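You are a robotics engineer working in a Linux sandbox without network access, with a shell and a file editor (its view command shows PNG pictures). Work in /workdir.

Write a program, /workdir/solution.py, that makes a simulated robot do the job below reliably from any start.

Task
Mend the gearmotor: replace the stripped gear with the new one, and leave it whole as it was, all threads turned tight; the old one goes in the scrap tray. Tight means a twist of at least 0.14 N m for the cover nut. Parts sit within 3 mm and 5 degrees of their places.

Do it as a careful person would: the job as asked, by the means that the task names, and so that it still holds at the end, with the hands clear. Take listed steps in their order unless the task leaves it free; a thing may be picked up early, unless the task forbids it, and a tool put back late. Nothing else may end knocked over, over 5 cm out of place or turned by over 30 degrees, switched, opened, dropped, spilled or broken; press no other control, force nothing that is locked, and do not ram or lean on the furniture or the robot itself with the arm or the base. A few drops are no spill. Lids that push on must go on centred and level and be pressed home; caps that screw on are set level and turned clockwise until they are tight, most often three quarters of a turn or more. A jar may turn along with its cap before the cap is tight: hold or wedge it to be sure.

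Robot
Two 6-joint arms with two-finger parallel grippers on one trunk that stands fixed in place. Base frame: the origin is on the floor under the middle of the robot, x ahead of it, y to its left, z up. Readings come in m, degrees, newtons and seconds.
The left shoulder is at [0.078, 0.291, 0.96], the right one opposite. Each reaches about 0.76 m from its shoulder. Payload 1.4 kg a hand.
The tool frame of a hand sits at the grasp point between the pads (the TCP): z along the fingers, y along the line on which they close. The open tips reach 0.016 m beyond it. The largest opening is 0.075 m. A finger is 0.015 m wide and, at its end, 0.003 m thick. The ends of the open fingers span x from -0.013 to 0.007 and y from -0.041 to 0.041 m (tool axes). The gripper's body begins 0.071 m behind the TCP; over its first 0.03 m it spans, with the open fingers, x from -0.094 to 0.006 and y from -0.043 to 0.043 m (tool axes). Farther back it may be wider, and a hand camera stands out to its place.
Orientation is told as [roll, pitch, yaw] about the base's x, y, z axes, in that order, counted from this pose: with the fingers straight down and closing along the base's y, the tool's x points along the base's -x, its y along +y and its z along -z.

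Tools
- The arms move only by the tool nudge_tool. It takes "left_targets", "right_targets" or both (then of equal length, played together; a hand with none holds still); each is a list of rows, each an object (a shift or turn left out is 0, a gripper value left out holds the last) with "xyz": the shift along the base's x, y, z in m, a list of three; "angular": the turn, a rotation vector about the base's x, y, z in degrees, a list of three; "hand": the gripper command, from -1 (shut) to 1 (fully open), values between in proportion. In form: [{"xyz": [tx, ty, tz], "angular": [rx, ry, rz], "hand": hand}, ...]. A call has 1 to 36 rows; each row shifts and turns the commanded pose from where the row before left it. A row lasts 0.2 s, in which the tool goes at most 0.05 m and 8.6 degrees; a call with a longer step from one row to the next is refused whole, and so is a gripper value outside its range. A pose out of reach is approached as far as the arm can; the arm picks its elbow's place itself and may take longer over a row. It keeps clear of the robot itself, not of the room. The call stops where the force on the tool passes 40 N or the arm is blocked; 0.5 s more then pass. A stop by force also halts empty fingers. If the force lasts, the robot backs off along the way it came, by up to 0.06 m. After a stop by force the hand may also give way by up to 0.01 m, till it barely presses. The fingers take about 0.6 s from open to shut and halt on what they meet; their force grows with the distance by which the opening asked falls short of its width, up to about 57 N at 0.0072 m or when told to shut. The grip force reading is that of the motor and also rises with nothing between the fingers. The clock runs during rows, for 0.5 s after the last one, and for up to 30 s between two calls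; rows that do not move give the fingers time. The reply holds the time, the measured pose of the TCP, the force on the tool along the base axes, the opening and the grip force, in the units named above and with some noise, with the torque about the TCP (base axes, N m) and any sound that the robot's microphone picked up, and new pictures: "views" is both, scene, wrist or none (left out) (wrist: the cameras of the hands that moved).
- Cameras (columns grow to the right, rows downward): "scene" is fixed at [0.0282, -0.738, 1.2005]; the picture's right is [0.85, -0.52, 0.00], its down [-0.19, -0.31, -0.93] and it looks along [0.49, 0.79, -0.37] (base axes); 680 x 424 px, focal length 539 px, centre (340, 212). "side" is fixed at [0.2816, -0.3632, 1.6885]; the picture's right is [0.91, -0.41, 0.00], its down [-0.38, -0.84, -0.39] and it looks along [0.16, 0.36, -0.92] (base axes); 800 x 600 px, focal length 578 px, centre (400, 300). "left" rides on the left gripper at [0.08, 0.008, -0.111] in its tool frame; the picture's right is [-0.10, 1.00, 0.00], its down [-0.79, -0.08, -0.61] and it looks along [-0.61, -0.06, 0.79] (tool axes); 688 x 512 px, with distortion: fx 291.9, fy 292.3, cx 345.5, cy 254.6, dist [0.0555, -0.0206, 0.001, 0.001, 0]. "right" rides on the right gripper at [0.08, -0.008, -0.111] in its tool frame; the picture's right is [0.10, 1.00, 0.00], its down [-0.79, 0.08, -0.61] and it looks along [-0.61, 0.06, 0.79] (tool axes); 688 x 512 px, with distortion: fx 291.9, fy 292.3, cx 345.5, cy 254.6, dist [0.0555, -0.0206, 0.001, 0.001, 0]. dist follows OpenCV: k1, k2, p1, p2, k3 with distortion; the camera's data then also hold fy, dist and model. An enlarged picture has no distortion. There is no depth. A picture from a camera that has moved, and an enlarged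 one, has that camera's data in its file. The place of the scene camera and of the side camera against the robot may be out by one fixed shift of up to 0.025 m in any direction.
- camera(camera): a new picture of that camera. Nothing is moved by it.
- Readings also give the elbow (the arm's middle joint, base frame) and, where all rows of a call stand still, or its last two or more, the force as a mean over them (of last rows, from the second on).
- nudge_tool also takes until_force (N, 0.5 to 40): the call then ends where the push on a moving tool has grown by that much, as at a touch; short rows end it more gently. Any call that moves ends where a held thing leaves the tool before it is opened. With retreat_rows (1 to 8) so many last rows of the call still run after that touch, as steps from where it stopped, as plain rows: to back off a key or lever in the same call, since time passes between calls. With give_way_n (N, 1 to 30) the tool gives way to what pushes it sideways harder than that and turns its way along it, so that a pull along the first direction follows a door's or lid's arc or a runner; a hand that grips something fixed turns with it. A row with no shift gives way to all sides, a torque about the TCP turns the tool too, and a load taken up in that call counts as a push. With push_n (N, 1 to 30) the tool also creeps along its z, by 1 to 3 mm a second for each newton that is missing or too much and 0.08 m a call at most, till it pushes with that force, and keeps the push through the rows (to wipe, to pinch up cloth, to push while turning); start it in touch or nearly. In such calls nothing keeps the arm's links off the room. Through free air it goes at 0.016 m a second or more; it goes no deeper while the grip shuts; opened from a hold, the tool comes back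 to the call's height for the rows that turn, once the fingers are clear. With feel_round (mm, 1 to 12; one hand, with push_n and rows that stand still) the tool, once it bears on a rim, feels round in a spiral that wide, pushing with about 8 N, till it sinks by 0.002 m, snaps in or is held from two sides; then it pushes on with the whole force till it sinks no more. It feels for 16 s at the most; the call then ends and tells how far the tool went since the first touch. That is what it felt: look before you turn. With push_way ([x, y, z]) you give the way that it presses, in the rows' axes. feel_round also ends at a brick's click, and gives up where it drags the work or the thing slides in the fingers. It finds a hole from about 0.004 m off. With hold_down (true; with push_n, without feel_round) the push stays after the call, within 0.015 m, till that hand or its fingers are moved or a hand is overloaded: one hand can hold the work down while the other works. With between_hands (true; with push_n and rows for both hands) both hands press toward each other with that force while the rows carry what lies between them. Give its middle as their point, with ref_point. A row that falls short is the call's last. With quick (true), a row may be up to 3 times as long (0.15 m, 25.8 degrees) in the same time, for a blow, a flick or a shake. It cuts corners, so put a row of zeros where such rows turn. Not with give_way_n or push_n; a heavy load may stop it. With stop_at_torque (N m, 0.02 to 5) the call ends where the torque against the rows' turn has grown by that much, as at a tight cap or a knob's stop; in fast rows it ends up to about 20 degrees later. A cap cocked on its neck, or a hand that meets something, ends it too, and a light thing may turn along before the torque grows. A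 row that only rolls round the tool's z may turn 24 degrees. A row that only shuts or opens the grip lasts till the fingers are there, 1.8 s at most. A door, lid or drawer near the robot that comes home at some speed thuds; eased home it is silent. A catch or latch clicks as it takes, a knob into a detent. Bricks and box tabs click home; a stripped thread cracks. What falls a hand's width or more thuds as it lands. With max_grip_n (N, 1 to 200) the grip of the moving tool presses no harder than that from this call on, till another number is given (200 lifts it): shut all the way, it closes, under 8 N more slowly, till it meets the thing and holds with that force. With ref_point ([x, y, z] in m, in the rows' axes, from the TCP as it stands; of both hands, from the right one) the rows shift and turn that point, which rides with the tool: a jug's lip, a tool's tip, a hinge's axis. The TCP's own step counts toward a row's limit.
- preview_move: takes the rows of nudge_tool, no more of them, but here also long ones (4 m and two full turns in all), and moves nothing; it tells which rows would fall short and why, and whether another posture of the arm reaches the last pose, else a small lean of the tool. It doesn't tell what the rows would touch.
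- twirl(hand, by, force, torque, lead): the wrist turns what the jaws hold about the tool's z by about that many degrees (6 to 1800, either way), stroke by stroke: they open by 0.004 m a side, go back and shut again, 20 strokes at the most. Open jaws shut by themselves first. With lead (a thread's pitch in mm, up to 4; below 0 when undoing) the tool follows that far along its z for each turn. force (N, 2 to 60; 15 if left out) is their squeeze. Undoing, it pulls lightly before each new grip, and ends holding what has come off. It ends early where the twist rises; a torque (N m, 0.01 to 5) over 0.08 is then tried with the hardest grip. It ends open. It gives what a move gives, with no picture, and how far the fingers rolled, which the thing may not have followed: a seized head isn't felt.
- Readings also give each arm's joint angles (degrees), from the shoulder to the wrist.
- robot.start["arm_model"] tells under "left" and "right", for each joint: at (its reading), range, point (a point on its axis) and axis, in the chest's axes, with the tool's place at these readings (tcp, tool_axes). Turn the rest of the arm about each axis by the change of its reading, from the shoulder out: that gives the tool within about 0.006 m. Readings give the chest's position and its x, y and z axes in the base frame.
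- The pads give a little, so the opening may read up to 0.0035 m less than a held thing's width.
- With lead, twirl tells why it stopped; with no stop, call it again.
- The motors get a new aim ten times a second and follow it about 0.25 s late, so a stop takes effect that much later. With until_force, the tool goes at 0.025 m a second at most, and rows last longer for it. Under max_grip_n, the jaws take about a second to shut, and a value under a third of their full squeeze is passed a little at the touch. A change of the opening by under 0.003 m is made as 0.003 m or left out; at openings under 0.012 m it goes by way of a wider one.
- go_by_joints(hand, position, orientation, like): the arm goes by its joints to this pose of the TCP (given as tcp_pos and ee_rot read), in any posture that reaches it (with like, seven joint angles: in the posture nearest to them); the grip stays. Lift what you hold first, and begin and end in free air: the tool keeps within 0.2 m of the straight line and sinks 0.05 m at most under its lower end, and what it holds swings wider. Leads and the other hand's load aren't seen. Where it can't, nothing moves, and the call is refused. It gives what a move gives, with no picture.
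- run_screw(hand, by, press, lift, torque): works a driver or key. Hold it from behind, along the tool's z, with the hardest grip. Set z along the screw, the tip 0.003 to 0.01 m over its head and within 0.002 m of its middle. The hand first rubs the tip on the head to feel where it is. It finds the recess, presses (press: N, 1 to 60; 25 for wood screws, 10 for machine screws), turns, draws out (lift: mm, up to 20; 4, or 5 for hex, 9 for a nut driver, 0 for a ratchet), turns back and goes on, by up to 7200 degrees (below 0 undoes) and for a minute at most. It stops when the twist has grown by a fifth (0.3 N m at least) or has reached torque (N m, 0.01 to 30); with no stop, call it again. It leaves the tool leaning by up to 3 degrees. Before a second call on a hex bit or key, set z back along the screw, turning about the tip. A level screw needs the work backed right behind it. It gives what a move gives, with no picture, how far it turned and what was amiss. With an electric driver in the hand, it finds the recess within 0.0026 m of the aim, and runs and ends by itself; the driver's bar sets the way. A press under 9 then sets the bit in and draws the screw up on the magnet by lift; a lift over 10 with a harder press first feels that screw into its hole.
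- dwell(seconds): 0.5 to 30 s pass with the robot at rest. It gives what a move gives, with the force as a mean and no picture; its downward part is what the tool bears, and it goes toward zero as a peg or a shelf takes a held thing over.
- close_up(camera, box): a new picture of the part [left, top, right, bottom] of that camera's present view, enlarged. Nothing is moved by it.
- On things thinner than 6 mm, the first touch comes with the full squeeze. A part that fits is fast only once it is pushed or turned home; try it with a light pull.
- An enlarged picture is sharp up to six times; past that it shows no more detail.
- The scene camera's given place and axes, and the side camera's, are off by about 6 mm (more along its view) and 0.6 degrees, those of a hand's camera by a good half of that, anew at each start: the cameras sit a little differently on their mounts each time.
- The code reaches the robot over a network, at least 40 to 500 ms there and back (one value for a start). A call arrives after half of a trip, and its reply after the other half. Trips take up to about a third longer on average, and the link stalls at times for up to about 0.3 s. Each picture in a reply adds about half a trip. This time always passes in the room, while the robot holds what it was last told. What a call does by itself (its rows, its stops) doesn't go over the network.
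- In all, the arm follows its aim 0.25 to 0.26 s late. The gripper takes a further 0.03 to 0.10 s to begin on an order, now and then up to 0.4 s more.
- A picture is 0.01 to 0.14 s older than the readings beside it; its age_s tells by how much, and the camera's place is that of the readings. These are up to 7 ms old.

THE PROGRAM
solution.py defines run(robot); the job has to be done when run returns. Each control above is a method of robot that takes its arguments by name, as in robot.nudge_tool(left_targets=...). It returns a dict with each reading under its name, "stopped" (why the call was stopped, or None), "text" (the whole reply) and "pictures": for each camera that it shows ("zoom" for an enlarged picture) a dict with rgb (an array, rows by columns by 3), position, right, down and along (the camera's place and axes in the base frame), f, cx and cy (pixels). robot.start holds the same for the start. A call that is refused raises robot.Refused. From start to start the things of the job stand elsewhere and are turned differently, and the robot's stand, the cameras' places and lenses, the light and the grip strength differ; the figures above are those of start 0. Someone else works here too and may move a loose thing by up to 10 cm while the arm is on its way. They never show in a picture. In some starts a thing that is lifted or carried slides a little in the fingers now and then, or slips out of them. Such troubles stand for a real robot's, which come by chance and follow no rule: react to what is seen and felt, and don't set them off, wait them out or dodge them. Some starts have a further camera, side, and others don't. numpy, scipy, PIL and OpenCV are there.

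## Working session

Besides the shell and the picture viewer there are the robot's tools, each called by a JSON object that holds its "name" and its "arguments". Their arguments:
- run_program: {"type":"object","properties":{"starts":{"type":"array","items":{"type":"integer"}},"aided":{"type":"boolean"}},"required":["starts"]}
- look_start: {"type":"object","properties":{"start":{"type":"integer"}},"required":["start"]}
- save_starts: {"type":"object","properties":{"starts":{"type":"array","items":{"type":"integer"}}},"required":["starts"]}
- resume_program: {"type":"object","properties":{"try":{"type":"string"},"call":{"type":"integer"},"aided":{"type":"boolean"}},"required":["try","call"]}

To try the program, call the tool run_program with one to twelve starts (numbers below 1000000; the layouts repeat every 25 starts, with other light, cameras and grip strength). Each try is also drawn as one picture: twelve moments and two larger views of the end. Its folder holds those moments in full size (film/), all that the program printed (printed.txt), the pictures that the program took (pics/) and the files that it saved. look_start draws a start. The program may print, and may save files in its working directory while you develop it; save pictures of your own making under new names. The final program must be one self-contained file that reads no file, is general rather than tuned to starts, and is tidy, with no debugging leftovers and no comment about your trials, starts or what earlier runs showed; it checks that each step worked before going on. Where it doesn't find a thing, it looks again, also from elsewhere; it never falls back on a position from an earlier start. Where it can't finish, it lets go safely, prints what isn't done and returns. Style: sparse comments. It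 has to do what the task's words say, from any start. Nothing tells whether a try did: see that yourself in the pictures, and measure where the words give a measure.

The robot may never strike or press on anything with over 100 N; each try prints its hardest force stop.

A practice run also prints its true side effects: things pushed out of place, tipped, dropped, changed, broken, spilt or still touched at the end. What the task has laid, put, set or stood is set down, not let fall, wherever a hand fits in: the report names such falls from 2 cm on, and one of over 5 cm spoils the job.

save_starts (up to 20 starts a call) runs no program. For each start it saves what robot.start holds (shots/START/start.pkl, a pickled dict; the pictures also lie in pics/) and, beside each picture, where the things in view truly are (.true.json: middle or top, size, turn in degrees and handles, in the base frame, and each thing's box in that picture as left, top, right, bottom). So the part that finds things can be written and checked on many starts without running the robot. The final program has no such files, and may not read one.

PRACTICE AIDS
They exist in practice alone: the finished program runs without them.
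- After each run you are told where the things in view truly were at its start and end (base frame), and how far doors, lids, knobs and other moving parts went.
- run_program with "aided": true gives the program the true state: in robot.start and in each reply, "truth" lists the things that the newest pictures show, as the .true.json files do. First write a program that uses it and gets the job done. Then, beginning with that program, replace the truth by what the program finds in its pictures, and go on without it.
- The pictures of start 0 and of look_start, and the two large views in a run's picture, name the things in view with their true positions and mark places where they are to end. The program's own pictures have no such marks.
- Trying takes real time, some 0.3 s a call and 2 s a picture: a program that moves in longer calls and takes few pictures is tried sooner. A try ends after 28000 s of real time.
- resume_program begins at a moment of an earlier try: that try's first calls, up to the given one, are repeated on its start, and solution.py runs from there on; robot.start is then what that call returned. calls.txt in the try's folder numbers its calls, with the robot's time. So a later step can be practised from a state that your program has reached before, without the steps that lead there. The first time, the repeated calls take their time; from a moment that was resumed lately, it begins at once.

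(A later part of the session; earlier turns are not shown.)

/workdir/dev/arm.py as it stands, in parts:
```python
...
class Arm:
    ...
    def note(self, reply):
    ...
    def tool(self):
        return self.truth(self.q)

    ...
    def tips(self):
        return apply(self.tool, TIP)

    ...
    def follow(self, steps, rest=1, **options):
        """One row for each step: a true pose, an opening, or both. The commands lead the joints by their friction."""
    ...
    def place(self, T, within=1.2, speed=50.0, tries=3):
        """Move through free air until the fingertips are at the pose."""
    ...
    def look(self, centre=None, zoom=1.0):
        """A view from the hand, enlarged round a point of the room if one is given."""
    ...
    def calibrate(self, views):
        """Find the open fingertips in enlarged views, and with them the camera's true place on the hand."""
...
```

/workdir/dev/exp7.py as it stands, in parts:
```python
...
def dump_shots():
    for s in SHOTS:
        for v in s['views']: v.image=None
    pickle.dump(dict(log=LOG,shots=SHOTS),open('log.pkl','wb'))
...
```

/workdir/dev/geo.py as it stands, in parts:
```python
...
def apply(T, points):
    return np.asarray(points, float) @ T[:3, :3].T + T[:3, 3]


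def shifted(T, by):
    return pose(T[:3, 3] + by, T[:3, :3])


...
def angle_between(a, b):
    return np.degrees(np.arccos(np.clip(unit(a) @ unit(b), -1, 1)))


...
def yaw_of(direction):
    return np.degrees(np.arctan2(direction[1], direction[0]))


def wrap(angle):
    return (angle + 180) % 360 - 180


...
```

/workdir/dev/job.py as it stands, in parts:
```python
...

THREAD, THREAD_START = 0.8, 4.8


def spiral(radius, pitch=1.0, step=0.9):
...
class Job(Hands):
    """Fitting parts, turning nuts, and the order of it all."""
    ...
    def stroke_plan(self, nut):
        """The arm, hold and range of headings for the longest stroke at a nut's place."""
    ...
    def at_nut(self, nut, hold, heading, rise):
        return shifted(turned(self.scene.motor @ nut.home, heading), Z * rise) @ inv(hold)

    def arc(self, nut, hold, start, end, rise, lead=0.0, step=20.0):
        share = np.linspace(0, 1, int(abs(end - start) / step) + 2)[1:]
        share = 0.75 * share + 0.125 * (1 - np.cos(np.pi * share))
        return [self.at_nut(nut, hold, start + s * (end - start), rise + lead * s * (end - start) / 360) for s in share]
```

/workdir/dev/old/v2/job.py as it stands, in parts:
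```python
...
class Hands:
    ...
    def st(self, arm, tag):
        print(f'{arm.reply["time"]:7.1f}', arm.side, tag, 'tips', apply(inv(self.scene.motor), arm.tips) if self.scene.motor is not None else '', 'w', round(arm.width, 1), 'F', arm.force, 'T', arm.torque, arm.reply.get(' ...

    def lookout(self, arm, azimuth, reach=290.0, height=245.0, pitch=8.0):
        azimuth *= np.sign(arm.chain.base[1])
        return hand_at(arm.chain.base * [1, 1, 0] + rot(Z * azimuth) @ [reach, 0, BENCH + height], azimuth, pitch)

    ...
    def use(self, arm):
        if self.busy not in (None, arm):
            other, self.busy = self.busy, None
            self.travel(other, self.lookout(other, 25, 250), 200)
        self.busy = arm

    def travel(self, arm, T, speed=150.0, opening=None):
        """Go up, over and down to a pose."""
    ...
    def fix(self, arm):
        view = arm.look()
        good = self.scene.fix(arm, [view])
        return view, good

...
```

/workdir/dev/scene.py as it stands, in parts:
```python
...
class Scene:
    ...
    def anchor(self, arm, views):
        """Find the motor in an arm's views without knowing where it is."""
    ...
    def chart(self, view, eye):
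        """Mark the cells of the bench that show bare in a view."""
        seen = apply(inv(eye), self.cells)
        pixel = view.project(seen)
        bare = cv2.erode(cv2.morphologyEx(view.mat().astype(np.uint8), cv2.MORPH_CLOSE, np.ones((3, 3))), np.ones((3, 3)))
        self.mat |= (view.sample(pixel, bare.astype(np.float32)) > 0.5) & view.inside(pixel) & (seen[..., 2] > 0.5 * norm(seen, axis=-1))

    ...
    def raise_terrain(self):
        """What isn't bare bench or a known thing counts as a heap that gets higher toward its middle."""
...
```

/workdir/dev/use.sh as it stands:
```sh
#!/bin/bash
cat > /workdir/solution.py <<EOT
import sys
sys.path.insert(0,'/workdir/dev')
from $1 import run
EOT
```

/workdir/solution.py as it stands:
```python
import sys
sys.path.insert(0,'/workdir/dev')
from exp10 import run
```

```bash
cd /workdir; cat dev/old/v2/job_v2.py
```

```text
from scene import *
# ---------------------------------------------------------------- handling

CRUISE = BENCH + 128
PITCHES = (0, 10, 20, 30)
THREAD = 0.8


class Hands:
    """Moving the arms about, and taking and setting down parts."""

    def __init__(self, robot):
        self.robot, self.scene = robot, Scene()
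        self.arms, self.busy = [Arm(robot, 'left'), Arm(robot, 'right')], None

    def st(self, arm, tag):
        print(f'{arm.reply["time"]:7.1f}', arm.side, tag, 'tips', apply(inv(self.scene.motor), arm.tips) if self.scene.motor is not None else '', 'w', round(arm.width, 1), 'F', arm.force, 'T', arm.torque, arm.reply.get('sound') or '')

    def lookout(self, arm, azimuth, reach=290.0, height=245.0, pitch=8.0):
        azimuth *= np.sign(arm.chain.base[1])
        return hand_at(arm.chain.base * [1, 1, 0] + rot(Z * azimuth) @ [reach, 0, BENCH + height], azimuth, pitch)

    def aloft(self, arm, T):
        """The pose, raised till the fingers and their load pass over the motor."""
        lowest = apply(T, TIP)[2] if arm.held is None else (T @ arm.hold)[2, 3]
        return shifted(T, Z * max(0.0, CRUISE - lowest))

    def use(self, arm):
        if self.busy not in (None, arm):
            other, self.busy = self.busy, None
            self.travel(other, self.lookout(other, 25, 250), 200)
        self.busy = arm

    def travel(self, arm, T, speed=150.0, opening=None):
        """Go up, over and down to a pose."""
        start = arm.tool
        if norm((T - start)[:2, 3]) < 8 and norm(turn_of(T[:3, :3] @ start[:3, :3].T)) < 8:
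            steps = arm.line(start, T, speed / 2)
        else:
            up, over = self.aloft(arm, start), self.aloft(arm, T)
            steps = arm.line(start, up, speed / 2) + [up] * int(up[2, 3] > start[2, 3] + 5) + arm.sweep(up, over, speed)
            if over[2, 3] > T[2, 3] + 1:
                steps += [over] + arm.line(over, T, speed / 2)
        if opening is not None:
            steps[len(steps) // 2] = (steps[len(steps) // 2], opening)
        if not arm.follow(steps):
            raise Trouble(f'the {arm.side} arm was stopped on its way')

    def fix(self, arm):
        view = arm.look()
        good = self.scene.fix(arm, [view])
        return view, good

    # Choosing how to hold

    def grasp(self, part, T, heading, pitch):
        R = swing(Z, T[:3, 2]) @ hand_turn(heading, pitch)
        return pose(apply(T, Z * (part.height + 5 * abs(np.sin(np.radians(pitch))))) - R @ TIP, R)

    def way(self, arm, part, T, pitch):
        """The best hand pose with this pitch for a part at T, with a mark that is negative if it won't do."""
        scene = self.scene
        facing = yaw_of(scene.back)
        headings = yaw_of(T[:3, 0]) + np.array([0, 180]) if part is scene.cover else facing + np.arange(-165, 180, 15)
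        points, best = None, (-9.0, None)
        for heading in headings:
            H = self.grasp(part, T, heading, pitch)
            high = shifted(H, Z * max(0.0, CRUISE - T[2, 3]))
            slack = min(arm.slack(H), arm.slack(high))
            if slack < 1:
                continue
            points = scene.obstacles(T[:3, 3], [part]) if points is None else points
            clear = min(hand_clearance(H, part.width + 11, points), hand_clearance(high, part.width + 11, points) - 5)
            eye = (shifted(H, 15 * Z) @ arm.camera)[:3, 3]
            sights = apply(T, part.points[::4]) - eye
            hidden = np.mean(cast([(scene.frame, scene.motor)], eye, unit(sights))[0] < norm(sights, axis=1) - 3)
            mark = min(slack / 16, 1) + min(clear / 8, 1) - abs(wrap(heading - facing)) / 300 - hidden / 2 - pitch / 200
            best = max(best, (mark if clear > 1 else min(mark, 0) + clear - 1.5, H), key=lambda way: way[0])
        return best

    def choose(self, part, places, arms=None):
        """The arm and pitch that serve best at all the places."""
        options = [(min(self.way(arm, part, T, pitch)[0] for T in places) + 0.15 * (arm is self.busy), arm, pitch)
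                   for arm in arms or self.arms if arm.anchored for pitch in PITCHES]
        print('   choose', part.name, [(round(m, 2), a.side[0], p) for m, a, p in options])
        return max(options, key=lambda option: option[0])

    def spot(self, part, holds, near):
        """A free place on the bench that each (arm, pitch) can serve."""
        scene = self.scene
        taken = ~scene.mat
        for other in scene.parts:
            if other is not part and not other.seated and other.T is not None:
                cells = np.rint((apply(other.T, other.points)[:, 1::-1] - scene.cells[0, 0, 1::-1]) / scene.CELL).astype(np.int32)
                taken = taken | (cv2.fillConvexPoly(np.zeros(taken.shape, np.uint8), cv2.convexHull(cells), 1) > 0)
        room = scene.gaps(taken)
        long = part is scene.cover
        cells = scene.cells[::3, ::3][room[::3, ::3] > (14 if long else part.radius) + 20]
        cost = norm(cells[:, :2] - near[:2], axis=1) + 2 * np.maximum(0, (cells - scene.motor[:3, 3]) @ scene.back)
        best = (np.inf, None)
        for k in np.argsort(cost)[:1500]:
            for turn in (0, -30, 30, -60, 60, 90) if long else (0,):
                T = pose(cells[k], rot(Z * turn) @ scene.motor[:3, :3])
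                price = cost[k] + abs(turn)
                if price > best[0]:
                    continue
                under = np.rint((apply(T, part.points)[:, :2] - scene.cells[0, 0, :2]) / scene.CELL).astype(int)
                if room[tuple(np.clip(under, 0, np.array(room.shape) - 1).T)].min() > 16:
                    mark = min(self.way(arm, part, T, pitch)[0] for arm, pitch in holds)
                    if mark > 0:
                        best = min(best, (price + 250 * (2 - mark), T), key=lambda spot: spot[0])
            if cost[k] + 40 > best[0]:
                break
        if best[1] is None:
            raise Trouble(f'there is no free place for the {part.name}')
        return best[1]

    # Taking and setting down

    def snap(self, arm, point, tag, zoom=3.0):
        views = [arm.look(), arm.look(point, zoom)]
        SHOTS.append(dict(tag=tag, views=views, eye=arm.eye(), camera=arm.camera, motor=self.scene.motor, held=arm.held and arm.held.name, hold=arm.hold, tool=arm.tool,
                          parts={p.name: (p.seated, self.scene.where(p)) for p in self.scene.parts}))
        return views

    def take(self, arm, part, pitch):
        scene = self.scene
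        T = scene.where(part)
        H = self.way(arm, part, T, pitch)[1]
        self.use(arm)
        self.travel(arm, self.aloft(arm, shifted(H, 25 * Z)), opening=part.width + 11)
        self.fix(arm)
        arm.go(shifted(H, 22 * Z), 80)
        scene.fix(arm, self.snap(arm, T[:3, 3], 'over ' + part.name))
        arm.place(shifted(H, 5 * Z), 1.0)
        arm.place(H)
        self.st(arm, 'at ' + part.name)
        arm.follow([0.0])
        self.st(arm, 'gripped')
        scene.fix(arm, self.snap(arm, T[:3, 3], 'gripped ' + part.name))
        self.st(arm, 'gripped')
        self.lift(arm, part)

    def lift(self, arm, part):
        arm.held, arm.hold = part, inv(arm.tool) @ self.scene.where(part)
        part.seated, part.T = False, None
        start = arm.tool
        for z in (8, 16, 28):
            arm.go(shifted(start, z * Z), 30)
            self.st(arm, f'lifted {z}')
        arm.go(self.aloft(arm, shifted(start, 30 * Z)), 60)
        self.scene.fix(arm, self.snap(arm, (arm.tool @ arm.hold)[:3, 3], 'lifted ' + part.name))

    def set_down(self, arm, T, pitch):
        part = arm.held
        H = self.way(arm, part, T, pitch)[1]
        self.travel(arm, shifted(H, 45 * Z))
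        self.scene.fix(arm, self.snap(arm, T[:3, 3], 'carrying ' + part.name))
        arm.go(shifted(H, 8 * Z), 60)
        self.st(arm, 'over bench')
        for z in (2, -1, -4, -7, -10):
            arm.go(shifted(H, z * Z), 25)
            self.st(arm, f'down {z} foot {(arm.tool @ arm.hold)[2, 3] - BENCH:.1f}')
            if arm.force[2] > 3:
                break
        part.T = arm.tool @ arm.hold
        part.T[2, 3] = BENCH
        arm.go(shifted(arm.tool, 0.5 * Z))
        arm.follow([part.width + 12])
        arm.held = None
        arm.go(shifted(arm.tool, 30 * Z))
        self.scene.fix(arm, self.snap(arm, T[:3, 3], 'parked ' + part.name))

    # Nuts

    def stroke_plan(self, nut):
        """The arm, pitch and range of headings for the longest stroke at a nut's place."""
        T = self.scene.motor @ nut.home
        points, options = self.scene.obstacles(T[:3, 3], self.scene.nuts + [self.scene.cover]), []
        for arm, pitch in itertools.product([arm for arm in self.arms if arm.anchored], PITCHES):
            headings = arm.joints_for(self.grasp(nut, T, 0, 0))[0] + np.arange(-140, 141, 5)
            poses = [self.grasp(nut, T, heading, pitch) for heading in headings]
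            good = [arm.slack(H) > 5 and arm.slack(shifted(H, 25 * Z)) > 2 and hand_clearance(H, 30, points) > 5 for H in poses]
            for fine, run in itertools.groupby(zip(good, headings), key=lambda pair: pair[0]):
                run = [heading for _, heading in run]
                if fine:
                    options.append((run[-1] - run[0] - 2 * pitch + 20 * (arm is self.busy), arm, pitch, run[0], run[-1]))
        if not options:
            raise Trouble(f'the {nut.name} is out of reach')
        return max(options, key=lambda option: option[0])[1:]

    def arc(self, nut, pitch, start, end, rise, lead=0.0, step=20.0):
        share = np.linspace(0, 1, int(abs(end - start) / step) + 2)[1:]
        share = 0.75 * share + 0.125 * (1 - np.cos(np.pi * share))
        T = self.scene.motor @ nut.home
        return [self.grasp(nut, shifted(T, Z * (rise + lead * s * (end - start) / 360)), start + s * (end - start), pitch) for s in share]

    def unscrew(self, nut):
        arm, pitch, low, high = self.stroke_plan(nut)
        print('plan', arm.side, pitch, low, high)
        self.use(arm)
        T = self.scene.motor @ nut.home
        for heading in (high, low, (low + high) / 2):
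            self.travel(arm, shifted(self.grasp(nut, T, heading, pitch), 25 * Z), opening=30)
            self.fix(arm)
        arm.place(shifted(self.grasp(nut, T, heading, pitch), 8 * Z), 1.0)
        arm.place(self.grasp(nut, T, heading, pitch), 1.0)
        self.scene.fix(arm, self.snap(arm, T[:3, 3], 'at ' + nut.name))
        rise, steps = 0.0, []
        for stroke in range(int(4000 / (high - low))):
            steps += self.arc(nut, pitch, heading, low, rise)
            steps += [(shifted(steps[-1], 0.1 * Z), 12.0), shifted(steps[-1], 0.2 * Z)] + self.arc(nut, pitch, low, high, rise, THREAD)
            heading, rise, top = high, rise + THREAD * (high - low) / 360, steps[-1]
            arm.follow(steps + [shifted(top, 7 * Z)], rest=0, quick=True)
            up = -arm.miss(top)[2]
            self.st(arm, f'stroke {stroke} {rise:.1f} up {up:.1f}')
            if up > 3.5:
                break
            steps = [top, (shifted(top, 0.1 * Z), 29.0)]
        nut.T, nut.seated = shifted(T, Z * (rise + up)), False
        self.lift(arm, nut)
        return arm, pitch

    # Looking round

    def survey(self):
        scene, views = self.scene, {arm: [] for arm in self.arms}
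        for arm in self.arms:
            self.travel(arm, shifted(arm.tool, Z * max(0.0, BENCH + 220 - arm.tips[2])), opening=75)
            self.travel(arm, self.lookout(arm, 25, 250), 200)
        for arm in self.arms:
            close = []
            for where in ((-38, 330), (-15, 400, 215), (15, 330), (50, 270), (25, 250)):
                self.travel(arm, self.lookout(arm, *where), 220)
                views[arm].append(arm.look())
                close.append(arm.look(apply(arm.tool, 8 * Z), 2.6))
            print('calibrated', arm.calibrate(close), arm.camera[:3, 3])
        for arm in self.arms:
            print('anchor', scene.anchor(arm, views[arm]))
        for arm in self.arms:
            for view in views[arm]:
                scene.fix(arm, [view])
            for view in views[arm] * arm.anchored:
                scene.chart(view, arm.eye(view))
        scene.raise_terrain()
        print('motor', scene.motor[:3, 3], yaw_of(scene.motor[:3, 0]))
        return views


SHOTS = []
```

```bash
cd /workdir; cat dev/t_find2.py dev/exp6.py dev/t_sh.py; ls runs; cat dev/mont.py
```

```text
from dbg import *
import t_find,io,contextlib,glob,time
for s in [0,2,5,6,9,13,16,17,18,19,23,24]:
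    with contextlib.redirect_stdout(io.StringIO()): sc,arms,V=t_find.setup(s)
    d={}
    for f in glob.glob(f'/workdir/shots/{s}/pics/*.true.json'):
        for x in json.load(open(f))['things']:
            if 'centre' in x: d[x['name']]=x
    off=sc.motor[:2,3]-1000*np.array(d['gear cover plate']['centre'][:2]); dy=yaw_of(sc.motor[:3,0])-d['gear cover plate']['yaw']
    for p in (sc.new,sc.tray):
        true=(rot(Z*dy)@np.r_[1000*(np.array(d[p.name]['centre'])-d['gear cover plate']['centre'])[:2],0])[:2]+sc.motor[:2,3]; out=[]; t=time.time()
        for a in arms:
            if not a.anchored: continue
            for k,v in enumerate(V[a]):
                for m,T in sc.patches(a,v,p)[:3 if p is sc.new else 1]:
                    e=T[:2,3]-true; x=''
                    if p is sc.new:
                        with contextlib.redirect_stdout(io.StringIO()): sc.sight(a,[v],p,T,[4,4,3,4,4,1])
                        x=f'm{sc.last[0]:.2f} c{sc.last[1]:.2f}'
                    else: x=f'{(yaw_of(T[:3,0])-d[p.name]["yaw"]+90)%180-90:.0f}'
                    out.append((m,f'{a.side[0]}{k} {m:.2f} ({e[0]:.0f},{e[1]:.0f}) {x}'))
        print(s,p.name[:5],f'{time.time()-t:.1f}s',' | '.join(o for _,o in sorted(out,reverse=True)[:7]))
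from job import *
import pickle
def run(robot):
    arms=[Arm(robot,'left'),Arm(robot,'right')]; L=[]
    rng=np.random.default_rng(1)
    def send(tag,paths,rest=0):
        rows={}
        for a,path in zip(arms,paths):
            rs=[]
            for q in path:
                T=a.chain.frames(q)[0]
                rs.append({'xyz':((T-a.command)[:3,3]/1000).tolist(),'angular':turn_of(T[:3,:3]@a.command[:3,:3].T).tolist()}); a.command=T
            rows[a.side+'_targets']=rs+[{}]*rest
        r=robot.nudge_tool(**rows)
        if r['stopped'] or 'reach' in r['text']: print(tag,r['stopped'],[l for l in r['text'].split('\n') if 'reach' in l])
        for a in arms: a.note(r)
        L.append(dict(tag=tag,t=r['time'],cmd=[a.chain.joints(a.command)[0] for a in arms],q=[a.q for a in arms],F=[a.force for a in arms],T=[a.torque for a in arms],C=[a.command for a in arms],R=[a.reading for a in arms]))
    def ramp(tag,goals,n=None,rest=0):
        q0=[a.chain.joints(a.command)[0] for a in arms]
        n=n or int(max(np.abs(g-q).max() for g,q in zip(goals,q0))/3.5)+1
        send(tag,[[q+(g-q)*s for s in np.arange(1,n+1)/n] for q,g in zip(q0,goals)],rest)
    ramp('still',[a.q for a in arms],2)
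    for az,reach,z,pitch,roll in[(10,270,240,0,0),(10,340,200,0,0),(15,420,215,0,40),(20,430,225,20,-40),(35,300,170,10,60),(35,250,200,0,-60),(40,380,170,30,0),(30,450,215,30,30),(10,330,260,20,0)]:
        goals=[]
        for a in arms:
            s=np.sign(a.chain.base[1])
            goals.append(a.chain.joints(hand_at(a.chain.base*[1,1,0]+rot(Z*az*s)@[reach,0,BENCH+z],az*s+roll,pitch))[0])
        ramp('go',goals)
        w=np.array([1,1,-1,1,1,1.])
        for d,n in((2,3),(2.3,1),(2.6,1),(-2,5),(-2.3,1),(-2.6,1)): ramp('up' if d>0 else 'down',[g+d*w for g in goals],n)
        send('dither',[[g+w*d*(-1)**k for k,d in enumerate(np.linspace(1.6,0,9)) for _ in range(2)] for g in goals])
        ramp('rest',goals,3)
    pickle.dump(dict(L=L,chains=[a.chain for a in arms]),open('log.pkl','wb'))
from dbg import *
import sys
def ovl(s,k=2,half=(330,240),vi=1):
    sc=Scene(); P={p.name:p for p in sc.parts}
    name=s['tag'].split(' ',1)[1]; p=P[name]; v=s['views'][vi]
    M=inv(s['eye'])@s['motor']; hand=[(finger_solids(v.width),inv(s['camera']))]
    B={n:(P[n].solids,inv(s['eye'])@W) for n,(st,W) in s['parts'].items() if W is not None}
    if s['held']: B[s['held']]=(P[s['held']].solids,inv(s['camera'])@s['hold'])
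    T=B[name][1]
    im=overlay(v,[(sc.frame,M,hand+list(B.values())),(p.solids,T,hand+[(sc.frame,M)]+[b for n,b in B.items() if n!=name])],k)
    return crop(im,v,apply(T,Z*0),k,half)
if __name__=='__main__':
    S=shots(sys.argv[1]); 
    if len(sys.argv)==2: print([(i,s['tag']) for i,s in enumerate(S)])
    else:
        I=[int(x) for x in sys.argv[2:]]; mont([ovl(S[i]) for i in I],'/tmp/m1.png',min(3,len(I)) if len(I)!=4 else 2,(660,480),labels=[f'{i} '+S[i]['tag'] for i in I])
003_start20
004_start20
005_start20
006_start20
007_start20
008_start0
008_start13
008_start16
008_start17
008_start18
008_start19
008_start2
008_start23
008_start24
008_start5
008_start6
008_start9
009_start20
010_start16
010_start20
010_start23
010_start6
011_start0
011_start16
011_start2
011_start20
011_start23
011_start5
011_start6
011_start9
012_start6
013_start6
014_start6
015_start6
import cv2,sys,numpy as np
def mont(ims,out,cols=3,size=(688,512),gamma=1.0,labels=None):
    o=[]
    for i,im in enumerate(ims):
        lab=None
        if isinstance(im,str): lab=im.split('/')[-1][:-4]; im=cv2.imread(im)
        if labels: lab=labels[i]
        im=cv2.resize(im,size,interpolation=cv2.INTER_AREA)
        if gamma!=1: im=(255*(im/255.)**gamma).astype(np.uint8)
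        if lab: cv2.putText(im,str(lab),(4,16),0,0.5,(0,255,255),1,cv2.LINE_AA)
        o.append(im)
    while len(o)%cols: o.append(np.zeros_like(o[0]))
    cv2.imwrite(out,np.vstack([np.hstack(o[i:i+cols]) for i in range(0,len(o),cols)]))
if __name__=='__main__':
    out,cols,w,h,g=sys.argv[1],int(sys.argv[2]),int(sys.argv[3]),int(sys.argv[4]),float(sys.argv[5])
    mont(sys.argv[6:],out,cols,(w,h),g)
```

View /workdir/start0/pics/000_side.png

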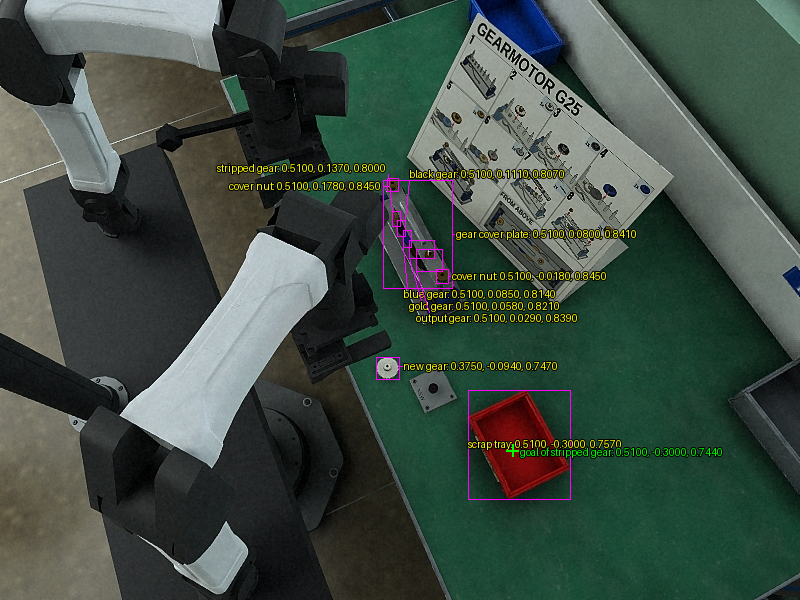

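```bash
cd /workdir; mkdir -p dev/old/v3; cp dev/*.py dev/old/v3/
python - <<'E'
import re
p='dev/job.py'; s=open(p).read()
s+='''
    def straddle(self, nut):
        """Set the open fingers round a nut on its stud, after views from both ends of the stroke."""
        arm, hold, low, high = self.stroke_plan(nut)
        print('plan', arm.side, angle_between(hold[2, :3], -Z), low, high)  # dev
        self.use(arm)
        for heading in (high, low, (low + high) / 2):
            self.travel(arm, self.at_nut(nut, hold, heading, 25), opening=30)
            self.scene.fix(arm, [arm.look()])
        return arm, hold, low, high

    # Looking round

    def survey(self):
        scene, views = self.scene, {arm: [] for arm in self.arms}
        for arm in self.arms:
            arm.go(shifted(arm.tool, Z * max(0.0, BENCH + 220 - arm.tips[2])), 100)
            self.travel(arm, self.lookout(arm, *LOOKOUTS[-1]), 200, opening=75)
        for arm in self.arms:
            close = []
            for where in LOOKOUTS:
                self.travel(arm, self.lookout(arm, *where), 220)
                views[arm].append(arm.look())
                close.append(arm.look(apply(arm.tool, 8 * Z), 2.6))
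            print('calibrated', arm.calibrate(close), arm.camera[:3, 3])
        for arm in self.arms:
            print('anchor', scene.anchor(arm, views[arm]))
        for arm in self.arms:
            for view in views[arm] * arm.anchored:
                scene.fix(arm, [view])
            for view in views[arm] * arm.anchored:
                scene.chart(view, arm.eye(view))
        scene.raise_terrain()
        print('motor', scene.motor[:3, 3], yaw_of(scene.motor[:3, 0]))
        return views
'''
s=s.replace("THREAD, THREAD_START = 0.8, 4.8\n","THREAD, THREAD_START = 0.8, 4.8\nLOOKOUTS = ((-38, 330), (-15, 400, 215), (15, 330), (50, 270), (25, 250))\n")
open(p,'w').write(s)
E
cat > dev/exp11.py <<'E'
from exp7 import *
def snd(arm): return [l for l in arm.reply['text'].split('\n') if not l.startswith(('left_','right_','chest','time'))]
def creep(h,arm,nut,hold,hd,steps,rise=0,limit=9):
    h0=hd; out=[]
    for d in steps:
        hd+=d; arm.follow([h.at_nut(nut,hold,hd-d/2,rise),h.at_nut(nut,hold,hd,rise)],rest=2)
        print(f'      cmd {hd-h0:.0f} at {wrap(yaw_of(-arm.tool[:3,0])-h0):.1f} Tz {arm.torque[2]} F {arm.force} tips',apply(inv(h.scene.motor),arm.tips),'w',round(arm.width,1),[l for l in snd(arm) if 'ound' in l or 'crack' in l])
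        if abs(arm.torque[2])>limit or 'crack' in arm.reply['text']: break
    return hd
def run(robot):
    h=Job(robot); sc=h.scene; variant=int(robot.start['left_tcp_pos'][0]*1e4)%2; print('variant',variant)
    try:
        h.survey()
        nut=sc.nuts[0]; arm,hold,low,high=h.straddle(nut); hd=(low+high)/2
        arm.place(h.at_nut(nut,hold,hd,0)); arm.follow([0.]); h.st(arm,'gripped'); h0=hd
        hd=creep(h,arm,nut,hold,hd,[1]*6+[2]*3+[4]*3)
        arm.follow(h.arc(nut,hold,hd,high,0,THREAD),quick=True); h.st(arm,'high')
        arm.follow(h.arc(nut,hold,high,h0+20,0.2,THREAD),quick=True); h.st(arm,'back')
        print('from +20'); hd=creep(h,arm,nut,hold,h0+20,[-4]*2+[-2]*14+[-4]*12,limit=1.5)
        arm.follow([29.],rest=2); arm.go(shifted(arm.tool,25*Z))
        nut=sc.nuts[1]; arm,hold,low,high=h.straddle(nut); hd=(low+high)/2
        arm.place(h.at_nut(nut,hold,hd,0)); rise=0
        for k in range(2):
            arm.follow(h.arc(nut,hold,hd,low,rise),quick=True,rest=0); arm.follow([0.]); h.st(arm,'gripped')
            arm.follow(h.arc(nut,hold,low,high,rise,THREAD),quick=True,rest=0); rise+=THREAD*(high-low)/360; hd=high; h.st(arm,'turned')
            arm.follow([29.],rest=2)
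        arm.follow(h.arc(nut,hold,hd,(low+high)/2,rise),quick=True,rest=0); h.st(arm,'before twirl')
        arm.note(robot.twirl(hand=arm.side,by=900,force=20,torque=0.22,lead=0.8)); print(snd(arm)); h.st(arm,'twirl')
        arm.command=arm.reading.copy(); hd=yaw_of(-arm.tool[:3,0]); print('heading',hd,low,high); hd=(low+high)/2
        arm.follow([29.],rest=2); arm.go(h.at_nut(nut,hold,hd,0)); arm.follow([0.]); h.st(arm,'gripped')
        hd=creep(h,arm,nut,hold,hd,[1]*6+[2]*3+[4]*3)
        arm.follow(h.arc(nut,hold,hd,high,0,THREAD),quick=True); h.st(arm,'high')
        try: arm.follow(h.arc(nut,hold,high,low,0.2,THREAD),quick=True,stop_at_torque=0.1)
        except Trouble as t: print('stop:',t)
        h.st(arm,f'stopped at {yaw_of(-arm.tool[:3,0])-(low+high)/2:.1f}'); print(snd(arm))
        arm.follow([29.],rest=2); arm.go(shifted(arm.tool,25*Z))
    except Exception: traceback.print_exc()
    dump_shots()
E
bash dev/use.sh exp11; python -c "
import sys; sys.path.insert(0,'dev'); import exp11"
```

```text
(no output)
```

{"name": "run_program", "arguments": {"starts": [0,6,16]}}

```text
start 0: the program ran to its end; ended at 188 s after 101 calls; force stops 0; side effects: rw nut2 is still touched; picture: runs/016_start0/film.png
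truly, at the start (base frame, m): new gear middle [0.375, -0.094, 0.747], turned 123.0 degrees; black gear middle [0.51, 0.111, 0.807], turned -90.0 degrees; blue gear middle [0.51, 0.085, 0.814], turned -90.0 degrees; gold gear middle [0.51, 0.058, 0.821], turned -90.0 degrees; output gear middle [0.51, 0.029, 0.839], turned -90.0 degrees; gear cover plate middle [0.51, 0.08, 0.841], turned -90.0 degrees; cover nut middle [0.51, 0.178, 0.845], turned -90.0 degrees; cover nut middle [0.51, -0.018, 0.845], turned -90.0 degrees; stripped gear middle [0.51, 0.137, 0.8], turned -90.0 degrees; scrap tray top [0.51, -0.3, 0.744], turned -90.0 degrees; scrap tray middle [0.51, -0.3, 0.757], turned -90.0 degrees
truly, at the end (base frame, m): new gear middle [0.375, -0.094, 0.747], turned 123.0 degrees; black gear middle [0.51, 0.111, 0.807], turned -90.0 degrees; blue gear middle [0.51, 0.085, 0.814], turned -90.0 degrees; gold gear middle [0.51, 0.058, 0.821], turned -90.0 degrees; output gear middle [0.51, 0.029, 0.839], turned -90.0 degrees; gear cover plate middle [0.51, 0.08, 0.841], turned -90.0 degrees; cover nut middle [0.51, 0.178, 0.845], turned -121.0 degrees; cover nut middle [0.51, -0.018, 0.846], turned 60.0 degrees; stripped gear middle [0.51, 0.137, 0.8], turned -90.0 degrees; scrap tray top [0.51, -0.3, 0.744], turned -90.0 degrees; leaflet middle [0.736, 0.11, 0.873], turned -76.0 degrees; scrap tray middle [0.51, -0.3, 0.757], turned -90.0 degrees
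      cmd -26 at -24.2 Tz 0.16 F [ 0.2 -1.4 -0.1] tips [-96.16  -1.   103.16] w 18.3 []
      cmd -28 at -26.4 Tz 0.18 F [-1.7  0.1 -0.2] tips [-96.44  -1.17 103.11] w 18.3 []
      cmd -30 at -28.0 Tz 0.17 F [ 1.1 -1.5  1.3] tips [-96.12  -0.8  102.9 ] w 18.3 []
      cmd -32 at -30.0 Tz 0.2 F [ 2.  -0.7 -0.4] tips [-96.32  -0.68 103.16] w 18.3 []
      cmd -34 at -32.2 Tz 0.22 F [ 1.8 -1.1  0.6] tips [-95.83  -0.9  103.18] w 18.3 []
      cmd -36 at -34.0 Tz 0.23 F [ 0.4 -0.7  0.8] tips [-95.83  -0.82 102.95] w 18.3 []
      cmd -40 at -37.7 Tz 0.28 F [-1.3  0.9  0.4] tips [-95.76  -1.28 103.13] w 18.3 []
      cmd -44 at -41.4 Tz 0.28 F [ 1.5 -1.5  0.4] tips [-95.56  -0.79 103.28] w 18.3 []
      cmd -48 at -45.2 Tz 0.29 F [-2.3 -0.1  0.7] tips [-95.74  -1.41 103.23] w 18.3 []
      cmd -52 at -49.0 Tz 0.38 F [ 2.1 -1.5  1.1] tips [-95.58  -0.81 103.47] w 18.3 []
      cmd -56 at -52.7 Tz 0.35 F [-1.7 -1.5  0.2] tips [-95.58  -1.18 103.28] w 18.3 []
      cmd -60 at -56.9 Tz 0.36 F [-1.9 -0.6  0. ] tips [-95.49  -1.2  103.22] w 18.6 []
      cmd -64 at -61.3 Tz 0.27 F [ 0.5 -0.8  0.6] tips [-95.62  -1.14 103.31] w 18.6 []
      cmd -68 at -66.1 Tz 0.25 F [-1.  -0.4  0.3] tips [-96.14  -1.65 103.08] w 18.6 []
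      cmd -72 at -70.1 Tz 0.17 F [-0.6 -1.3  1.2] tips [-96.12  -1.48 103.31] w 18.6 []
      cmd -76 at -74.8 Tz 0.15 F [ 0.  -0.9  0. ] tips [-96.    -1.46 103.45] w 18.6 []
      cmd -80 at -78.6 Tz 0.14 F [-2.3  0.6 -0.2] tips [-95.7   -1.73 103.29] w 18.3 []
      cmd -84 at -81.7 Tz 0.27 F [ 1.  -0.7  0.7] tips [-95.32  -1.41 103.32] w 18.3 []
plan right 19.999999999999993 -39.81789111447473 110.18210888552527
   fix right False 0.41 maha 22.1 dtool [0. 0. 0.] [0. 0. 0.]
   fix right True 0.87 maha 3.6 dtool [-3.49  1.79 -3.8 ] [-0.22 -0.04  0.62]
   fix right True 0.9 maha 5.1 dtool [ 0.69 -2.3  -0.85] [-0.57  0.   -0.67]
  185.3 r gripped [ 97.47  -1.22 108.44] w 18.3 F [-1.6 -1.1 -0.3] T [-0.03  0.04 -0.04] 
   follow: ['time: 187.8', "right joints allow a turn about the tool's z of: [10.0, -40.0]"]
Traceback (most recent call last):
  File "/workdir/dev/exp11.py", line 25, in run
    arm.follow(h.arc(nut,hold,low,high,rise,THREAD),quick=True,rest=0); rise+=THREAD*(high-low)/360; hd=high; h.st(arm,'turned')
    ~~~~~~~~~~^^^^^^^^^^^^^^^^^^^^^^^^^^^^^^^^^^^^^^^^^^^^^^^^^^^^^^^^
  File "/workdir/dev/arm.py", line 131, in follow
    raise Trouble(self.reply['stopped'] or f'the {self.side} arm fell short')
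arm.Trouble: the right arm fell short

start 6: the program ran to its end; ended at 299 s after 123 calls; force stops 0; side effects: none; picture: runs/016_start6/film.png
truly, at the start (base frame, m): new gear middle [0.582, 0.218, 0.747], turned -110.0 degrees; black gear middle [0.51, 0.261, 0.807], turned -90.0 degrees; blue gear middle [0.51, 0.235, 0.814], turned -90.0 degrees; gold gear middle [0.51, 0.208, 0.821], turned -90.0 degrees; output gear middle [0.51, 0.179, 0.839], turned -90.0 degrees; gear cover plate middle [0.51, 0.23, 0.841], turned -90.0 degrees; cover nut middle [0.51, 0.328, 0.845], turned -90.0 degrees; cover nut middle [0.51, 0.132, 0.845], turned -90.0 degrees; stripped gear middle [0.51, 0.287, 0.8], turned -90.0 degrees; scrap tray top [0.51, -0.15, 0.744], turned -90.0 degrees; scrap tray middle [0.51, -0.15, 0.757], turned -90.0 degrees
truly, at the end (base frame, m): new gear middle [0.582, 0.218, 0.747], turned -110.0 degrees; black gear middle [0.51, 0.261, 0.807], turned -90.0 degrees; blue gear middle [0.51, 0.235, 0.814], turned -90.0 degrees; gold gear middle [0.51, 0.208, 0.821], turned -90.0 degrees; output gear middle [0.51, 0.179, 0.839], turned -90.0 degrees; gear cover plate middle [0.51, 0.23, 0.841], turned -90.0 degrees; cover nut middle [0.51, 0.328, 0.845], turned -122.0 degrees; cover nut middle [0.51, 0.132, 0.846], turned 87.0 degrees; stripped gear middle [0.51, 0.287, 0.8], turned -90.0 degrees; scrap tray top [0.51, -0.15, 0.744], turned -90.0 degrees; leaflet middle [0.749, 0.213, 0.873], turned -86.0 degrees; scrap tray middle [0.51, -0.15, 0.757], turned -90.0 degrees
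 103.25] w 18.6 []
      cmd -80 at -77.4 Tz 0.33 F [ 1.4 -0.4 -0.3] tips [-95.26   1.45 103.07] w 18.6 []
      cmd -84 at -81.7 Tz 0.31 F [ 1.4 -0.8  1.4] tips [-95.65   1.17 103.1 ] w 18.6 []
plan left 9.999999999999975 -129.99008202370945 90.00991797629055
   fix left True 0.84 maha 2.0 dtool [-0.5  -1.36  1.73] [ 0.02 -0.15 -0.  ]
   fix left True 0.85 maha 2.5 dtool [ 1.37  1.67 -0.19] [ 0.26 -0.26 -0.02]
   fix left True 0.85 maha 1.2 dtool [-1.56  0.15 -1.79] [0.05 0.4  0.08]
  178.7 l gripped [ 96.72   0.88 106.05] w 18.6 F [-0.9  1.9 -0.4] T [-0.02 -0.08  0.  ] 
  182.3 l turned [100.89  -1.04 106.25] w 18.3 F [-4.1  2.4 -0.6] T [-0.01 -0.24 -0.04] 
  188.7 l gripped [ 97.66   0.51 106.57] w 18.6 F [-1.7  1.  -0.3] T [-0.1  -0.05  0.02] 
  191.9 l turned [100.24  -0.54 106.85] w 18.3 F [-3.1  0.   0.2] T [ 0.09  0.   -0.02] 
  195.9 l before twirl [ 98.38  -0.37 103.82] w 29.4 F [ 3.6 -1.4 -0.2] T [0.09 0.   0.04] 
['fingers rolled: 157.0', 'strokes: 4']
  259.8 l twirl [ 99.19   0.26 105.61] w 75.0 F [-0.3  0.  -0.4] T [-0.04 -0.02 -0.01] 
heading -129.61973983465754 -129.99008202370945 90.00991797629055
  268.3 l gripped [ 98.03   0.12 105.09] w 18.6 F [ 1.9 -0.5  1.5] T [ 0.01  0.   -0.02] 
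      cmd 1 at 0.4 Tz -0.05 F [ 1.1 -1.1  1.6] tips [ 98.28  -0.06 105.29] w 18.6 []
      cmd 2 at 1.4 Tz 0.0 F [ 1.  -0.9  0.9] tips [ 98.32  -0.03 105.3 ] w 18.6 []
      cmd 3 at 2.3 Tz -0.02 F [ 0.8 -1.1  0.4] tips [ 98.34   0.01 105.32] w 18.6 []
      cmd 4 at 3.5 Tz 0.0 F [ 1.2 -0.3  1.4] tips [ 98.27   0.02 105.32] w 18.6 []
      cmd 5 at 4.7 Tz -0.02 F [ 0.3 -0.7  0.8] tips [ 97.99   0.15 105.23] w 18.6 []
      cmd 6 at 5.7 Tz -0.05 F [ 0.9 -1.3  1. ] tips [ 97.72   0.23 105.32] w 18.6 []
      cmd 8 at 7.2 Tz -0.04 F [-0.7  0.6 -0.3] tips [ 98.03   0.16 105.23] w 18.6 []
      cmd 10 at 9.5 Tz -0.06 F [ 0.1 -0.3  0.2] tips [ 98.07   0.14 105.22] w 18.6 []
      cmd 12 at 11.6 Tz -0.05 F [-0.7 -1.  -0.6] tips [ 97.73   0.23 105.22] w 18.6 []
      cmd 16 at 15.4 Tz -0.02 F [-0.4  0.6 -0.4] tips [ 97.94   0.25 105.43] w 18.6 []
      cmd 20 at 19.3 Tz -0.04 F [ 0.   0.  -1.1] tips [ 98.06  -0.07 105.14] w 18.6 []
      cmd 24 at 23.4 Tz -0.06 F [ 1.6 -1.1  0.7] tips [ 97.9   -0.03 105.14] w 18.6 []
  290.6 l high [ 97.64  -0.83 105.15] w 18.6 F [-2.4  0.4 -0.7] T [ 0.07  0.22 -0.04] 
  295.3 l stopped at -109.8 [ 98.7   -0.75 104.71] w 18.6 F [ 0.3 -0.4  0. ] T [ 0.07  0.23 -0.04] 
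["left joints allow a turn about the tool's z of: [0.0, -30.0]"]

start 16: the program ran to its end; ended at 44 s after 35 calls; force stops 0; side effects: none; picture: runs/016_start16/film.png
truly, at the start (base frame, m): new gear middle [0.472, -0.338, 0.751], turned 100.0 degrees; black gear middle [0.51, -0.211, 0.807], turned -135.0 degrees; blue gear middle [0.491, -0.23, 0.814], turned -135.0 degrees; gold gear middle [0.472, -0.249, 0.821], turned -135.0 degrees; output gear middle [0.452, -0.27, 0.839], turned -135.0 degrees; gear cover plate middle [0.488, -0.233, 0.841], turned -135.0 degrees; cover nut middle [0.557, -0.164, 0.845], turned -135.0 degrees; cover nut middle [0.419, -0.303, 0.845], turned -135.0 degrees; stripped gear middle [0.528, -0.193, 0.8], turned -135.0 degrees; scrap tray top [0.219, -0.502, 0.744], turned -135.0 degrees; scrap tray middle [0.219, -0.502, 0.757], turned -135.0 degrees; leaflet middle [0.649, -0.478, 0.873], turned -149.0 degrees
truly, at the end (base frame, m): new gear middle [0.472, -0.338, 0.751], turned 100.0 degrees; black gear middle [0.51, -0.211, 0.807], turned -135.0 degrees; blue gear middle [0.491, -0.23, 0.814], turned -135.0 degrees; gold gear middle [0.472, -0.249, 0.821], turned -135.0 degrees; output gear middle [0.452, -0.27, 0.839], turned -135.0 degrees; gear cover plate middle [0.488, -0.233, 0.841], turned -135.0 degrees; cover nut middle [0.557, -0.164, 0.845], turned -135.0 degrees; cover nut middle [0.419, -0.303, 0.845], turned -135.0 degrees; stripped gear middle [0.528, -0.193, 0.8], turned -135.0 degrees; scrap tray top [0.219, -0.502, 0.744], turned -135.0 degrees; leaflet middle [0.649, -0.478, 0.873], turned -149.0 degrees
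variant 0
calibrated True [  84.23    6.44 -110.32]
calibrated True [  80.93   -6.26 -112.65]
anchor False
anchor True
   fix right True 0.86 maha 1.4 dtool [-3.71 -4.05  1.35] [-0.23 -0.02  0.03]
   fix right True 0.93 maha 0.8 dtool [ 0.35  0.67 -1.13] [-0.01  0.06 -0.12]
   fix right True 0.92 maha 0.2 dtool [0.06 0.06 0.41] [ 0.04 -0.1   0.06]
   fix right True 0.78 maha 1.0 dtool [0.24 0.43 0.41] [ 0.21 -0.02 -0.06]
   fix right True 0.91 maha 0.5 dtool [-0.15 -0.47  0.44] [-0.06 -0.03 -0.01]
motor [ 480.72 -233.74  740.  ] -133.89593024414455
plan right 9.999999999999975 -84.71435003460041 115.28564996539959
   follow: ['time: 44.3', "right joints allow a turn about the tool's z of: [0.0, -10.0]"]
Traceback (most recent call last):
  File "/workdir/dev/exp11.py", line 14, in run
    nut=sc.nuts[0]; arm,hold,low,high=h.straddle(nut); hd=(low+high)/2
                                      ~~~~~~~~~~^^^^^
  File "/workdir/dev/job.py", line 94, in straddle
    self.travel(arm, self.at_nut(nut, hold, heading, 25), opening=30)
    ~~~~~~~~~~~^^^^^^^^^^^^^^^^^^^^^^^^^^^^^^^^^^^^^^^^^^^^^^^^^^^^^^
  File "/workdir/dev/hands.py", line 50, in travel
    arm.follow(steps + last, rest=0)
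    ~~~~~~~~~~^^^^^^^^^^^^^^^^^^^^^^
  File "/workdir/dev/arm.py", line 131, in follow
    raise Trouble(self.reply['stopped'] or f'the {self.side} arm fell short')
arm.Trouble: the right arm fell short
```

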